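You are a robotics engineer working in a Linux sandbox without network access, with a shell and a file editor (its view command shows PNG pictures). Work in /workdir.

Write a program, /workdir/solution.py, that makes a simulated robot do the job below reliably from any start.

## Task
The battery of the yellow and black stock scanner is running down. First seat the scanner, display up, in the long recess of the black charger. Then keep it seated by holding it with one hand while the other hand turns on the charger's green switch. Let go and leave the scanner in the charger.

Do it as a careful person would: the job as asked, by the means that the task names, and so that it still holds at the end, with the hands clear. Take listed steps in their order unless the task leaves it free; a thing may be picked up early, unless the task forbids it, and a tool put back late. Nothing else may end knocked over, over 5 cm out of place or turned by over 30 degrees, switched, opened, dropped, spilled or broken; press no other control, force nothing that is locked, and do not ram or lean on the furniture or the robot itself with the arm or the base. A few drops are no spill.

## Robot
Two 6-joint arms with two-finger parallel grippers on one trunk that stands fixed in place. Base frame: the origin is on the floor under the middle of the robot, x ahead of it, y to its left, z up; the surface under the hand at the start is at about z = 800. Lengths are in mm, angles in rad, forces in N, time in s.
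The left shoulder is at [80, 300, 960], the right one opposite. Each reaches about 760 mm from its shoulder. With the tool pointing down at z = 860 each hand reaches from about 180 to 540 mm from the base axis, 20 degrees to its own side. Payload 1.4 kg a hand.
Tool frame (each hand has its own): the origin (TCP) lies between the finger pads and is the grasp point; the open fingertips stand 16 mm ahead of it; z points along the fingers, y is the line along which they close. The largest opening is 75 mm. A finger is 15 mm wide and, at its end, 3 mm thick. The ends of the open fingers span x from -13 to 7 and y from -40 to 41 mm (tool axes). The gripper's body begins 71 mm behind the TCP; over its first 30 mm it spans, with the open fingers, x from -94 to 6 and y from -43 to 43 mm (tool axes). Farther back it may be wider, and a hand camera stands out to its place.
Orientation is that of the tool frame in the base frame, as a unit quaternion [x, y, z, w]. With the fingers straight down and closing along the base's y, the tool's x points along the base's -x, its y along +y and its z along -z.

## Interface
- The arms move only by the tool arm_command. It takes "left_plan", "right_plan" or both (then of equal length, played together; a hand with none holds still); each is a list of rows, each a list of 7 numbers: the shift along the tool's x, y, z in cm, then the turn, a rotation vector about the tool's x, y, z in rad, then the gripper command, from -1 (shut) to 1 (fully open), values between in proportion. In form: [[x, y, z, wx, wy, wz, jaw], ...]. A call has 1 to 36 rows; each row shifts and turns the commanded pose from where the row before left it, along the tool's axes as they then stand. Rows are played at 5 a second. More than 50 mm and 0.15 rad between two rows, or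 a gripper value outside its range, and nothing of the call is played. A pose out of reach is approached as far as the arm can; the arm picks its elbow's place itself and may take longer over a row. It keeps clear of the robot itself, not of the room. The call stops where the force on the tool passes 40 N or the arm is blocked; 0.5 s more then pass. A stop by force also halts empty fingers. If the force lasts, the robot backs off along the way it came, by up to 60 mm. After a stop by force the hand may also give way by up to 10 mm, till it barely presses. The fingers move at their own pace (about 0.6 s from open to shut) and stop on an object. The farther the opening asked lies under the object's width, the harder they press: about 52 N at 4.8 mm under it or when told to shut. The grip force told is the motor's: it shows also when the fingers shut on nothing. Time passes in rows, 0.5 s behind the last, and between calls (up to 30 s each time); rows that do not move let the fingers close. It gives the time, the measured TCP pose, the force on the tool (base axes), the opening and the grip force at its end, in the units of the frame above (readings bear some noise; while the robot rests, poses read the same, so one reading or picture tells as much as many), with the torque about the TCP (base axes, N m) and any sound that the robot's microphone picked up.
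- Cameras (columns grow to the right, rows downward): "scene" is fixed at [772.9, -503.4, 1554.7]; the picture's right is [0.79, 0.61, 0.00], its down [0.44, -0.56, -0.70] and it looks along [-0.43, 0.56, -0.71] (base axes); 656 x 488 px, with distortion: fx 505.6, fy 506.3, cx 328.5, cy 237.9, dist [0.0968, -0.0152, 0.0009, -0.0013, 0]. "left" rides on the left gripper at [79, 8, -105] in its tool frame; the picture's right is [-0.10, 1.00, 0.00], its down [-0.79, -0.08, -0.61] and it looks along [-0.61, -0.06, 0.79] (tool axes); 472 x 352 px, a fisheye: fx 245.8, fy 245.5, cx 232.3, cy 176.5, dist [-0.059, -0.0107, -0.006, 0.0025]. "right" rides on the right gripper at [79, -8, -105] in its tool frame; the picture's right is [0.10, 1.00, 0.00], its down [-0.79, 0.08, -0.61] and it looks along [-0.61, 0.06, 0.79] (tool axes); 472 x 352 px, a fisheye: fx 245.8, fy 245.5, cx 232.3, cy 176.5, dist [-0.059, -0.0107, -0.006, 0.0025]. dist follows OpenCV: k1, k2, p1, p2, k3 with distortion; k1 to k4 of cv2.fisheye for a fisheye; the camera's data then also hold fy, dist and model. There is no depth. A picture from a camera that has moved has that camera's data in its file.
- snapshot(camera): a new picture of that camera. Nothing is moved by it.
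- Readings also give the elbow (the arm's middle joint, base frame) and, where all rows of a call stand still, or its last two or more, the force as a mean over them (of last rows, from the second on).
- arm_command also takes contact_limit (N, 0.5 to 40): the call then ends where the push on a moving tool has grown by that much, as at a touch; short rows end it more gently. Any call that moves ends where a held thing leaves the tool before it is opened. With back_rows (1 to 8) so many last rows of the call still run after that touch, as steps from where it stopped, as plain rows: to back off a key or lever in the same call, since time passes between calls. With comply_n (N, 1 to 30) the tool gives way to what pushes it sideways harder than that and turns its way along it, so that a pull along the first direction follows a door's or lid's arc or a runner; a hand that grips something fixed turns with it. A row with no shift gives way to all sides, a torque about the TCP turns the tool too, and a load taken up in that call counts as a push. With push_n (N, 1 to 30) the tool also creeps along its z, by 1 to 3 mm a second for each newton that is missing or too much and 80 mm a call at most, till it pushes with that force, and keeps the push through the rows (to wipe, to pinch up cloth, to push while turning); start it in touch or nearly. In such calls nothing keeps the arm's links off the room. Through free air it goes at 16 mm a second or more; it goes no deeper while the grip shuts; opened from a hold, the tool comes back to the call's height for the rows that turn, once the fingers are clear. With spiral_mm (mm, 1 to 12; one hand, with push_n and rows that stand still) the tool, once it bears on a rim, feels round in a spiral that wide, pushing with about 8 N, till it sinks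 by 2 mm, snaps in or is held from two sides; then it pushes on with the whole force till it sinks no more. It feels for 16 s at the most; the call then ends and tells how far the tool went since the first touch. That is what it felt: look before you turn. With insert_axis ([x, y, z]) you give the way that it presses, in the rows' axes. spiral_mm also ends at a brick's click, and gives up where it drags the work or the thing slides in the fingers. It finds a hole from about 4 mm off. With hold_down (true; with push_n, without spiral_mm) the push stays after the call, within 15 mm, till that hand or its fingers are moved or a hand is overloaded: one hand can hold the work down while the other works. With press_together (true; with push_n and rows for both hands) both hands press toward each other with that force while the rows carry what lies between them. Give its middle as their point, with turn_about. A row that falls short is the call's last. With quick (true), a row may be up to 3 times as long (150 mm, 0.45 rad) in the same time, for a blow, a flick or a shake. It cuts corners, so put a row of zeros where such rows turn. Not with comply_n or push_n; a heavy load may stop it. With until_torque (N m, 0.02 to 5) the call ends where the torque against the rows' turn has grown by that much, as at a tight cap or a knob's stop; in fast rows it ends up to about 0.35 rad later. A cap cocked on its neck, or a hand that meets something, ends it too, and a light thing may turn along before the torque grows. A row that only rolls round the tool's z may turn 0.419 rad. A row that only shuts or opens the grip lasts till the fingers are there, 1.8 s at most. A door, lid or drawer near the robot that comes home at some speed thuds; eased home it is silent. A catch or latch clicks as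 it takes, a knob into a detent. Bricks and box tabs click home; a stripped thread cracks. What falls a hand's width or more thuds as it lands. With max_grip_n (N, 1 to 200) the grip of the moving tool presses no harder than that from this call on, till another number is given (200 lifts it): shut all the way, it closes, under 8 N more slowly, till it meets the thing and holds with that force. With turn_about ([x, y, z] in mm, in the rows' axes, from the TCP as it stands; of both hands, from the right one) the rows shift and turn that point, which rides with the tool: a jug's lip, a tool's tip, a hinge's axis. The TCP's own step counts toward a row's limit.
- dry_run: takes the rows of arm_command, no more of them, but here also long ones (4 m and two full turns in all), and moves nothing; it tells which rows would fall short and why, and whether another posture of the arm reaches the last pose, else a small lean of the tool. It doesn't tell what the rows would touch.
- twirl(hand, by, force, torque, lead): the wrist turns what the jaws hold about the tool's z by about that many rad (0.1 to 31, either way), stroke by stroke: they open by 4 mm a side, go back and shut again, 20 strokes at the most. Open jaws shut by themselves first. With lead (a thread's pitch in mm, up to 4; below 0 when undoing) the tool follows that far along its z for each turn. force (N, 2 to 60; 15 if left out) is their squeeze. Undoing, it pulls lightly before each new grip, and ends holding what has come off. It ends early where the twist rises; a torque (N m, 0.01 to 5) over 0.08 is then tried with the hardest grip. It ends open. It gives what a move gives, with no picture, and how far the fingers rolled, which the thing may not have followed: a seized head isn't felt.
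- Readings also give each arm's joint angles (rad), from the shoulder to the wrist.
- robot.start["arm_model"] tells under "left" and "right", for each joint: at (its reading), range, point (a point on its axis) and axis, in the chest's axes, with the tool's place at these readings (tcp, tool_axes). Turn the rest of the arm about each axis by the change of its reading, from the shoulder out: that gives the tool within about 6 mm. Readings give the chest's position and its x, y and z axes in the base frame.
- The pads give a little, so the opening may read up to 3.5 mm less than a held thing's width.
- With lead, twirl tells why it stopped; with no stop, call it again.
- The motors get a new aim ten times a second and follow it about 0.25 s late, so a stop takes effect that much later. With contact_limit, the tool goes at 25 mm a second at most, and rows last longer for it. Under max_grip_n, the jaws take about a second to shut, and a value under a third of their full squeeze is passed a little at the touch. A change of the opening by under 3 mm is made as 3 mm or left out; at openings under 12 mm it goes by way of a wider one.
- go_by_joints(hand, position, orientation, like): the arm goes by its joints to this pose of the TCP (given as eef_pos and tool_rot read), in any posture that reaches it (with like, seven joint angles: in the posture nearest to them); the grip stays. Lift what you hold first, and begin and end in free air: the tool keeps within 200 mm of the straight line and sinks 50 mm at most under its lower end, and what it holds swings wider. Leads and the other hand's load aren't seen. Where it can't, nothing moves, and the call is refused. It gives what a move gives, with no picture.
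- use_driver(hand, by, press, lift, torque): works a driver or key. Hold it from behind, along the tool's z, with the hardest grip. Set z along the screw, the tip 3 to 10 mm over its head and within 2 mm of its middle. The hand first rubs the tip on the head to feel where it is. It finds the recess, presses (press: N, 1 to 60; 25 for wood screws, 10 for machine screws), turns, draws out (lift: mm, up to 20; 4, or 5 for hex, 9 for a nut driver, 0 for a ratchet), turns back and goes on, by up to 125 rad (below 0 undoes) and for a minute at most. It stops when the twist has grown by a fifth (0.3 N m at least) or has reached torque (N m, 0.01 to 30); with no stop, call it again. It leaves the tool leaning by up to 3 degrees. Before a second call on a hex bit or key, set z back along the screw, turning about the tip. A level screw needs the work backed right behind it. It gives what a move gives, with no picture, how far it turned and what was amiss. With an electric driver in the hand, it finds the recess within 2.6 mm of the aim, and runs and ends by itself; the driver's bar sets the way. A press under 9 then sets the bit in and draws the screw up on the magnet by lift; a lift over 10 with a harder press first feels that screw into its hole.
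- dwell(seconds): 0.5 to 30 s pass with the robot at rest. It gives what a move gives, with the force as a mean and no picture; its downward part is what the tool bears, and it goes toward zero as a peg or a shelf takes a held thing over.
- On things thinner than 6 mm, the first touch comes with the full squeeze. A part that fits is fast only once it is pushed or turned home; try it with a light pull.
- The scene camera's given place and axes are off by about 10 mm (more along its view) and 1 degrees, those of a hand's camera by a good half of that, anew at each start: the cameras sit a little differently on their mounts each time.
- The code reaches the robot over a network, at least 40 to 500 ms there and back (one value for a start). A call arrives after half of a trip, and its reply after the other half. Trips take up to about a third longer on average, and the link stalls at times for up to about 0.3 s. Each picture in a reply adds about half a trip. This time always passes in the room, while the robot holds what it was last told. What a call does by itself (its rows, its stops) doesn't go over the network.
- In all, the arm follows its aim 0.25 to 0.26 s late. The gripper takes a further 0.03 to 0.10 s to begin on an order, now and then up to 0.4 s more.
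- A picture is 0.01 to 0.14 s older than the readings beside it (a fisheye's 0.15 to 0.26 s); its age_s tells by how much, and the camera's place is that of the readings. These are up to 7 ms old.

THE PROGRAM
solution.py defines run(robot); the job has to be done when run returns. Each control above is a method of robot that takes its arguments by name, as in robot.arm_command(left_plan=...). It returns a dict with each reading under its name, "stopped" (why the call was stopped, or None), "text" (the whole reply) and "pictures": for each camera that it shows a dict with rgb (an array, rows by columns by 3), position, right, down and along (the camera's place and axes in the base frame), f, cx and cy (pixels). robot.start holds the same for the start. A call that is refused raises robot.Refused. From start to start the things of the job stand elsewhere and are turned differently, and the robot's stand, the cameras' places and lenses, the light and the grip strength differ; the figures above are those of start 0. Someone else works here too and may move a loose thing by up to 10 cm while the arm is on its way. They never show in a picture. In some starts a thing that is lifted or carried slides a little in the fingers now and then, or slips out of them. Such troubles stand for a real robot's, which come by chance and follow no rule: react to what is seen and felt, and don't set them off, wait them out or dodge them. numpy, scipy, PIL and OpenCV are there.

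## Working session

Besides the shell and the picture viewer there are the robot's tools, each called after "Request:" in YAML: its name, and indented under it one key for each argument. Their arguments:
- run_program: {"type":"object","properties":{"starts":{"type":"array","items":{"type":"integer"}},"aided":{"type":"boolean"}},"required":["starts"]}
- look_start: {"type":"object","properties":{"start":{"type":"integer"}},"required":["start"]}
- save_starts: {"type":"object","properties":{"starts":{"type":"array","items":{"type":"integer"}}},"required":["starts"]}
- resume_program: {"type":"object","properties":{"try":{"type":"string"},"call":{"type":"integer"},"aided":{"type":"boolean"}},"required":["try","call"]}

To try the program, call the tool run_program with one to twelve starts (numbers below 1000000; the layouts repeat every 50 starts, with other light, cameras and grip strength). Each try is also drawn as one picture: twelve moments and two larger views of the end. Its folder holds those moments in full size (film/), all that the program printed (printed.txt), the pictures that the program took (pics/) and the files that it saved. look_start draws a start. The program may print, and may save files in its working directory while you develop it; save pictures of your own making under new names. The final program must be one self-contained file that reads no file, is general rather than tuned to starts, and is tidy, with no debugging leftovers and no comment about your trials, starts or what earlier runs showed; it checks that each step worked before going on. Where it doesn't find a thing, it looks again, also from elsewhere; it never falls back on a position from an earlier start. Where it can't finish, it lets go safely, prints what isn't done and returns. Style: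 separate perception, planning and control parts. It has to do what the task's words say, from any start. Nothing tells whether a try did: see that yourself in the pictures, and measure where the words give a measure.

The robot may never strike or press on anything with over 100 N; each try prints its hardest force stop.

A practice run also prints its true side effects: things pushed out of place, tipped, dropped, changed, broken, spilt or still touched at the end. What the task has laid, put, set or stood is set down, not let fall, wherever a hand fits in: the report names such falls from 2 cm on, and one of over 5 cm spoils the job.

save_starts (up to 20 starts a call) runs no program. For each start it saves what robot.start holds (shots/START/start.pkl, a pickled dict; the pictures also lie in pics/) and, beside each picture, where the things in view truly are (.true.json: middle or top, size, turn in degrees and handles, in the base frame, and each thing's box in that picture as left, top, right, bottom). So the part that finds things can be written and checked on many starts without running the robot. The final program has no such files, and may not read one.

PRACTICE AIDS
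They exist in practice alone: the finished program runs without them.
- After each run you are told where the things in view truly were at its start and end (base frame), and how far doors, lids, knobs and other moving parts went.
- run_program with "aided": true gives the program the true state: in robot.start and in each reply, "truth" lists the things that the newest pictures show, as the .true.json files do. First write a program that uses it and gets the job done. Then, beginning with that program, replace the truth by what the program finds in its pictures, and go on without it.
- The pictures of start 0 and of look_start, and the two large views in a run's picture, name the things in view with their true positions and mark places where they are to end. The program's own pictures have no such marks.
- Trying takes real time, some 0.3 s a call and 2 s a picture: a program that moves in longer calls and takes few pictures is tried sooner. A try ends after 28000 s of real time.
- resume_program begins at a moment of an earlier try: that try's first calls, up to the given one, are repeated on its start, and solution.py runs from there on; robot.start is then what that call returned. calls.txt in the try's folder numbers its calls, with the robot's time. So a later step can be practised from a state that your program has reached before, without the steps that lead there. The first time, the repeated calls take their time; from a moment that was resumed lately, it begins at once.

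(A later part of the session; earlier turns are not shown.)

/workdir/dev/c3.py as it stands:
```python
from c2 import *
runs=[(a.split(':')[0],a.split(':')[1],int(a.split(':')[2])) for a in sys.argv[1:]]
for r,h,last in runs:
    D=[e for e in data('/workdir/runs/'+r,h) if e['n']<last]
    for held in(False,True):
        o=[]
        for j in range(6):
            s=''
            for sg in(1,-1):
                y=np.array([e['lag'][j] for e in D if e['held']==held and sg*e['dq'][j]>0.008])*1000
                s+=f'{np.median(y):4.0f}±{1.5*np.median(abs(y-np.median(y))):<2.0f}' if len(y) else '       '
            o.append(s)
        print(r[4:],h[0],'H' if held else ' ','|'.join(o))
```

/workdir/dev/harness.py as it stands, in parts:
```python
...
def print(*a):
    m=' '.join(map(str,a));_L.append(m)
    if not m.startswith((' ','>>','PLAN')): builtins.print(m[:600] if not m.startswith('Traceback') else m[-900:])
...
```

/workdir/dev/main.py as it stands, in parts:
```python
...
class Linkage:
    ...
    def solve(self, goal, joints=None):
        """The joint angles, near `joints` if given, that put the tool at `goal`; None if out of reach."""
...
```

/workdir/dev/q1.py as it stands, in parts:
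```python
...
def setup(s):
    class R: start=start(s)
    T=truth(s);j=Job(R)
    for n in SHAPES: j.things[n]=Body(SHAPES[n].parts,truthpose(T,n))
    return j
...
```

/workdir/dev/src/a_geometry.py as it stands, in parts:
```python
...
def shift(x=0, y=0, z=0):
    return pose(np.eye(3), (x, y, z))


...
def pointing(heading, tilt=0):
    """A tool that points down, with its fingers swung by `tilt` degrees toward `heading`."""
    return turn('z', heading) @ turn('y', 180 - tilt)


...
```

```bash
cd /workdir/dev && grep -n -B12 "no free way" ../runs/009_start7/log.txt | cut -c1-210; python3 c3.py 009_start2:left:540 009_start7:left:300 008_start34:left:100 009_start2:right:540; cat f1.py; python3 - <<'P'
from q1 import *
j=setup(0);L=j.left.linkage
print(L.low,L.high)
L.low-=2;L.high+=2
for v in [shift(330,130,1020)@pointing(-25,35),shift(330,150,1030)@pointing(35,35),shift(300,90,980)@pointing(-10,18),shift(280,60,980)@pointing(-20,20),shift(400,60,1000)@pointing(-10,35),shift(330,60,1000)@pointing(60,35),shift(420,150,1010)@pointing(10,35)]:
    print(L.solve(v).round(2))
P
```

```text
57-       err [-1.4, 1.0, -1.9, 0.3, 0.3, 0.1] 
58-  #27 t45 left 2r  pos[456.4, 160.1, 820.2] F[-1.8, 0.8, 0.6] op64.1 g0.1 q3 1.429  
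59-       err [0.7, -0.5, -0.5, 0.1, -0.1, 0.0] 
60->> close_on
61-  #28 t46 left 3r  pos[456.3, 159.7, 820.2] F[0.9, 0.0, -0.4] op35.7 g55.5 q3 1.429  
62->> lift
63-  #29 t48 left 5r  pos[454.0, 160.3, 830.7] F[0.6, 0.3, -4.9] op35.7 g55.2 q3 1.393  
64-       err [-2.3, 0.6, -15.4, 0.3, 1.2, 0.0] 
65-  #30 t49 left 4r  pos[458.2, 158.6, 848.4] F[3.5, -0.8, -1.8] op35.7 g55.0 q3 1.37  
66-       err [1.9, -1.1, 2.1, -0.4, -0.3, 0.0] 
67-  #31 look right scanner [184/0.76 10/0.77 21/0.66] NOT FOUND 0.3s
68-  #32 look left scanner [85/0.89 0/0.00 213/0.93] [447.0, 192.0, 826.4] ypr[110.5, -0.2, 0.3] rel [-237.7, 193.2, 26.4] ypr[110.5, -0.2, 0.3] ERR [4.4, -2.9, 0.4] tilt1 handerr[0.7, 1.6, -1.2, 3.0, 3.0, 1.7]
69:TROUBLE ('there is no free way for the scanner',)
--
366-  #181 look right scanner [183/0.75 17/0.85 5/0.07] [145/0.81 18/0.90 15/0.17] [162/0.78 17/0.85 13/0.16] [160/0.77 18/0.90 14/0.16] [135/0.81 18/0.95 11/0.13] NOT FOUND 1.3s
367-  #182 look scene scanner [19/0.83 42/0.78 3/0.07] [21/0.75 41/0.76 0/0.00] [21/0.75 41/0.76 6/0.18] NOT FOUND 0.9s
368-  #183 t265 left 26r  pos[332.3, 128.2, 1020.2] F[1.8, -1.5, 0.3] op48.1 g0.0 q3 1.946  
369-       err [0.1, 0.6, -0.2, 0.8, 1.0, 0.6] 
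370-  #184 look left scanner [122/0.95 69/0.76 7/0.12] [94/0.95 68/0.75 8/0.14] [122/0.94 68/0.75 16/0.25] [104/0.95 68/0.75 10/0.15] [109/0.95 69/0.76 7/0.09] [105/0.95 67/0.74 7/0.11] [105/0.95 67/0.74 9/0.15
371-  #185 look right scanner [186/0.76 17/0.85 4/0.06] [145/0.83 17/0.85 7/0.08] [166/0.79 17/0.85 11/0.14] [162/0.76 16/0.80 17/0.19] [148/0.79 17/0.85 13/0.15] [166/0.85 17/0.85 18/0.24] NOT FOUND 1.8s
372-  #186 look scene scanner [17/0.74 98/0.70 3/0.07] [19/0.70 100/0.71 0/0.00] [19/0.70 100/0.71 6/0.07] [19/0.70 100/0.71 9/0.12] [19/0.70 100/0.71 7/0.11] NOT FOUND 1.7s
373-  #187 t275 left 17r  pos[328.4, 145.6, 1039.6] F[-2.5, 1.4, -2.6] op48.1 g0.1 q3 1.567  
374-       err [-3.9, -2.1, -0.8, -0.2, 0.3, -1.0] 
375-  #188 look left scanner [93/0.92 70/0.89 9/0.13] [81/0.90 70/0.89 14/0.21] [108/0.92 70/0.89 11/0.15] [105/0.93 70/0.89 13/0.17] [105/0.93 71/0.90 10/0.15] [105/0.93 71/0.90 11/0.15] NOT FOUND 1.5s
376-  #189 look right scanner [186/0.76 18/0.90 8/0.11] [147/0.83 18/0.90 10/0.12] [166/0.79 17/0.85 16/0.20] [164/0.83 18/0.90 13/0.17] [146/0.82 18/0.90 7/0.07] [160/0.77 18/0.90 17/0.19] NOT FOUND 1.7s
377-  #190 look scene scanner [17/0.74 100/0.71 4/0.10] [18/0.69 101/0.72 0/0.00] [18/0.69 101/0.72 6/0.07] [18/0.69 102/0.73 9/0.13] [18/0.69 101/0.72 9/0.14] NOT FOUND 1.7s
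378:TROUBLE ('the left hand finds no free way',)
--
387-  #193 look right scanner [186/0.76 17/0.85 7/0.10] [144/0.81 17/0.85 9/0.11] [164/0.83 17/0.85 18/0.23] [159/0.77 17/0.85 17/0.20] [167/0.80 17/0.85 16/0.20] [169/0.82 17/0.85 10/0.15] NOT FOUND 1.8s
388-  #194 look scene scanner [17/0.74 100/0.71 2/0.05] [18/0.69 100/0.71 0/0.00] [18/0.69 100/0.71 5/0.06] [18/0.69 100/0.71 8/0.11] [19/0.73 101/0.72 8/0.12] NOT FOUND 1.5s
389-  #195 t292 left 17r  pos[332.8, 127.3, 1019.2] F[1.5, -2.5, 2.4] op60.9 g0.2 q3 1.96  
390-       err [0.6, -0.3, -1.2, 0.5, 0.3, 0.6] 
391-  #196 look left scanner [122/0.92 65/0.73 6/0.10] [94/0.91 65/0.73 9/0.15] [123/0.92 64/0.72 13/0.20] [104/0.92 64/0.72 9/0.13] [102/0.91 65/0.73 8/0.11] [109/0.92 65/0.73 6/0.08] [103/0.92 65/0.73 6/0.10]
392-  #197 look right scanner [186/0.76 15/0.75 6/0.08] [143/0.83 15/0.75 12/0.14] [161/0.77 15/0.75 19/0.21] [166/0.79 15/0.75 15/0.19] [169/0.82 15/0.75 14/0.19] [148/0.84 15/0.75 8/0.08] NOT FOUND 1.8s
393-  #198 look scene scanner [17/0.74 100/0.71 3/0.07] [18/0.69 102/0.73 0/0.00] [18/0.69 99/0.71 4/0.04] [19/0.73 100/0.71 8/0.11] [18/0.69 100/0.71 6/0.09] NOT FOUND 2.0s
394-  #199 t303 left 17r  pos[331.2, 147.5, 1041.3] F[-0.9, 0.7, -0.5] op60.9 g0.0 q3 1.569  
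395-       err [-1.1, -0.2, 0.9, -0.4, -0.4, -1.0] 
396-  #200 look left scanner [92/0.92 81/0.84 9/0.13] [83/0.91 81/0.84 14/0.21] [105/0.93 81/0.84 5/0.07] [105/0.91 81/0.84 8/0.10] [106/0.92 81/0.84 10/0.14] [105/0.92 81/0.84 6/0.08] NOT FOUND 1.5s
397-  #201 look right scanner [188/0.77 18/0.90 7/0.10] [146/0.82 18/0.90 12/0.14] [164/0.78 18/0.90 17/0.21] [164/0.77 18/0.90 18/0.22] [151/0.79 18/0.90 13/0.15] [161/0.83 18/0.90 17/0.22] NOT FOUND 1.9s
398-  #202 look scene scanner [18/0.78 99/0.71 3/0.07] [19/0.73 101/0.72 0/0.00] [19/0.73 100/0.71 9/0.10] [19/0.73 99/0.71 6/0.08] [20/0.77 99/0.71 7/0.11] NOT FOUND 1.7s
399:TROUBLE ('the left hand finds no free way',)
--
408-  #205 look right scanner [188/0.77 17/0.85 6/0.08] [146/0.83 18/0.90 10/0.12] [167/0.80 17/0.85 15/0.19] [165/0.78 17/0.85 17/0.21] [157/0.80 18/0.90 10/0.11] [169/0.83 17/0.85 16/0.21] NOT FOUND 1.9s
409-  #206 look scene scanner [17/0.74 100/0.71 3/0.07] [18/0.69 99/0.71 0/0.00] [18/0.69 99/0.71 7/0.08] [18/0.69 102/0.73 7/0.10] [18/0.72 99/0.71 10/0.14] NOT FOUND 1.5s
410-  #207 t320 left 17r  pos[333.6, 127.9, 1019.5] F[2.5, -1.0, 2.1] op73.9 g0.0 q3 1.958  
411-       err [1.4, 0.3, -0.9, 0.4, 0.4, 0.8] 
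412-  #208 look left scanner [130/0.94 66/0.73 7/0.11] [104/0.95 66/0.73 12/0.20] [131/0.94 64/0.71 10/0.17] [115/0.94 68/0.76 13/0.17] [118/0.94 67/0.75 6/0.10] [124/0.95 67/0.74 10/0.15] NOT FOUND 1.5s
413-  #209 look right scanner [191/0.78 17/0.85 0/0.00] [144/0.82 17/0.85 10/0.12] [166/0.79 17/0.85 13/0.16] [153/0.78 17/0.85 8/0.09] [164/0.78 17/0.85 12/0.15] [149/0.84 17/0.85 7/0.07] NOT FOUND 1.7s
414-  #210 look scene scanner [17/0.74 99/0.71 4/0.10] [19/0.76 100/0.71 0/0.00] [19/0.76 98/0.70 6/0.07] [19/0.73 100/0.71 9/0.13] [19/0.76 100/0.71 9/0.13] NOT FOUND 1.5s
415-  #211 t328 left 17r  pos[331.3, 146.8, 1041.1] F[-3.4, 1.4, -3.5] op73.9 g0.0 q3 1.569  
416-       err [-1.0, -0.9, 0.7, -0.5, -0.4, -0.6] 
417-  #212 look left scanner [93/0.92 92/0.87 9/0.13] [82/0.91 92/0.87 14/0.21] [105/0.93 94/0.89 10/0.14] [106/0.93 93/0.88 7/0.09] [106/0.93 93/0.88 6/0.09] [105/0.92 94/0.89 10/0.16] [104/0.91 95/0.89 15/0.2
418-  #213 look right scanner [185/0.76 17/0.85 7/0.10] [144/0.82 17/0.85 13/0.15] [164/0.78 17/0.85 14/0.17] [159/0.76 17/0.85 17/0.19] [158/0.79 17/0.85 21/0.24] [169/0.82 17/0.85 14/0.19] NOT FOUND 1.8s
419-  #214 look scene scanner [18/0.78 99/0.71 3/0.07] [18/0.72 99/0.71 0/0.00] [18/0.75 100/0.71 7/0.08] [18/0.69 99/0.71 8/0.11] [18/0.69 101/0.72 6/0.09] NOT FOUND 1.7s
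420:TROUBLE ('the left hand finds no free way',)
--
429-  #217 look right scanner [189/0.77 17/0.85 2/0.03] [142/0.82 18/0.90 5/0.06] [165/0.77 18/0.90 10/0.12] [153/0.81 18/0.90 9/0.10] [166/0.79 17/0.85 9/0.12] [164/0.82 17/0.85 13/0.17] NOT FOUND 2.4s
430-  #218 look scene scanner [17/0.74 101/0.72 4/0.10] [18/0.69 100/0.71 0/0.00] [18/0.69 100/0.71 6/0.07] [18/0.69 99/0.71 8/0.11] NOT FOUND 1.5s
431-  #219 t348 left 17r  pos[332.9, 128.4, 1019.1] F[2.0, -2.0, 1.6] op73.9 g0.0 q3 1.963  
432-       err [0.7, 0.8, -1.3, 0.5, 0.2, 0.7] 
433-  #220 look left scanner [129/0.93 64/0.71 6/0.10] [101/0.93 63/0.70 9/0.15] [129/0.93 62/0.69 20/0.33] [129/0.93 62/0.69 24/0.38] [115/0.94 63/0.70 13/0.18] [115/0.93 63/0.70 6/0.10] [122/0.94 64/0.71 8/0.
434-  #221 look right scanner [188/0.77 17/0.85 2/0.03] [142/0.84 18/0.90 8/0.09] [164/0.78 18/0.90 12/0.15] [151/0.79 18/0.90 11/0.13] [165/0.78 17/0.85 12/0.15] [167/0.83 18/0.90 10/0.13] NOT FOUND 1.6s
435-  #222 look scene scanner [17/0.74 98/0.70 4/0.10] [18/0.69 101/0.72 0/0.00] [18/0.69 99/0.71 7/0.08] [18/0.69 99/0.71 7/0.10] NOT FOUND 1.6s
436-  #223 t357 left 17r  pos[331.0, 147.9, 1041.4] F[-2.8, 1.8, -3.3] op73.9 g0.1 q3 1.571  
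437-       err [-1.3, 0.2, 1.0, -0.6, -0.3, -0.6] 
438-  #224 look left scanner [93/0.92 88/0.82 9/0.13] [81/0.91 91/0.85 14/0.21] [105/0.91 92/0.86 9/0.11] [105/0.93 92/0.86 6/0.08] [107/0.93 92/0.86 15/0.21] [106/0.92 92/0.86 11/0.17] [106/0.93 92/0.86 11/0.1
439-  #225 look right scanner [186/0.76 16/0.80 6/0.08] [158/0.83 16/0.80 25/0.30] [164/0.77 18/0.90 20/0.23] [164/0.78 16/0.80 14/0.18] [156/0.79 18/0.90 20/0.23] [170/0.83 16/0.80 17/0.23] NOT FOUND 1.7s
440-  #226 look scene scanner [17/0.74 101/0.72 3/0.07] [19/0.73 102/0.73 0/0.00] [18/0.69 99/0.71 7/0.08] [18/0.69 102/0.73 8/0.11] [18/0.72 100/0.71 8/0.13] NOT FOUND 2.0s
441:TROUBLE ('the left hand finds no free way',)
442->> let_go
443->> open_fingers
444-  #227 t366 left 3r  pos[331.3, 147.7, 1041.7] F[-2.4, 1.1, -2.1] op73.9 g0.1 q3 1.571  
445:Not done: seating the scanner and switching on, because the left hand finds no free way.
start2 l     -1±1   -7±2 |  11±11  61±106|-205±303 -13±17| 148±223  30±65|  -2±6  -10±5 |   4±2   -5±3 
start2 l H   -3±1   -6±2 |   4±9  -27±15|-306±427 -30±32|   3±43   9±77|  14±12   6±18|   4±3   -5±3 
start7 l      0±3   -2±2 |  16±6    0±10|  -6±17 -18±20|  13±19   6±18|   4±6   -3±4 |   3±3   -4±3 
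start7 l H    3±2   -2±2 |  11±23 -20±8 | -13±14 -22±11|  24±83   2±52|  17±12   9±4 |   4±3   -1±1 
start34 l      4±1        |  11±1  -10±8 |   6±2  -11±2 |   7±0   -8±3 |   7±1        |   3±2   -8±4 
start34 l H          -3±3 |  -1±1  -23±3 |  -2±8  -15±4 | -22±10 -36±8 |  20±0   13±1 |   3±0   -8±2 
start2 r      0±1    0±2 |  13±11 -18±5 |  12±5  -12±7 |  -9±19 -14±5 |   5±7    1±18|   9±3   -3±6 
start2 r H               |              |              |              |              |              
from main import *
import main,pickle,sys,time
from common import montage,label
def load(*runs): return [c for r in runs for c in pickle.load(open(f'/workdir/dev/cases_{r}.pkl','rb'))]
dm=lambda s:np.diag(s) if np.ndim(s)==1 else s
def mk(c):
    v=View(c['pic'],c['T'],dm(c['spread']));v.free=c['free']
    return v,[Body(SHAPES[m].parts,T,dm(s)) for m,T,s in c['bodies']]
def err(c,S,C):
    q=c['truth']['stock scanner'];t=np.array(c['truth']['scanner cradle']['top'])-[0,0,25]
    return apply(inv(C)@S,(0,0,18))-(np.array(q['centre'])-t)
def draw(v,bodies,z=1.5):
    e=outline(v,bodies);rgb=v.lens['rgb'].copy();rgb[~v.free]=(rgb[~v.free]*0.75+[0,0,40]).astype(np.uint8)
    im=cv2.warpAffine(rgb,np.array([[z,0,0],[0,z,0]]),(int(rgb.shape[1]*z),int(rgb.shape[0]*z)),flags=cv2.INTER_CUBIC)
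    off,w=edge_offsets(v,e,2)
    for u,o,c in zip(e.pixels,off,w): cv2.circle(im,tuple((u*z).round().astype(int)),1,(0,255,255) if c>0.3 and abs(o)<1 else (255,0,255),-1)
    return im
if __name__=='__main__':
  for c in load(*sys.argv[1].split(',')):
    if c['camera']=='left' and c['name']=='scanner' and c['n']<int(sys.argv[2]):
        v,b=mk(c);m=fit(v,b)
        print(c['n'],[(round(r[0]),[f'{x.count}/{x.share:.2f}' for x in r[2]]) for r in fit.results],err(c,b[-1].T,b[0].T).round(1),np.r_[gap(v.T,c['T'])[:3],np.degrees(gap(v.T,c['T'])[3:])].round(1))
[-2.48309 -1.43589  0.45491 -1.43589  0.13491 -1.95949] [2.91942 1.95949 2.95433 1.43589 3.00669 1.95949]
[ 0.59 -0.2   1.92  0.82  1.66  0.13]
[0.69 0.02 1.63 1.31 2.16 1.25]
[0.73 0.07 1.74 1.06 1.74 0.54]
[0.85 0.06 1.75 1.02 1.74 0.48]
[0.68 0.2  1.59 0.81 1.85 0.43]
[0.88 0.5  1.15 1.74 2.14 2.  ]
[0.49 0.13 1.62 0.88 1.93 0.57]
```

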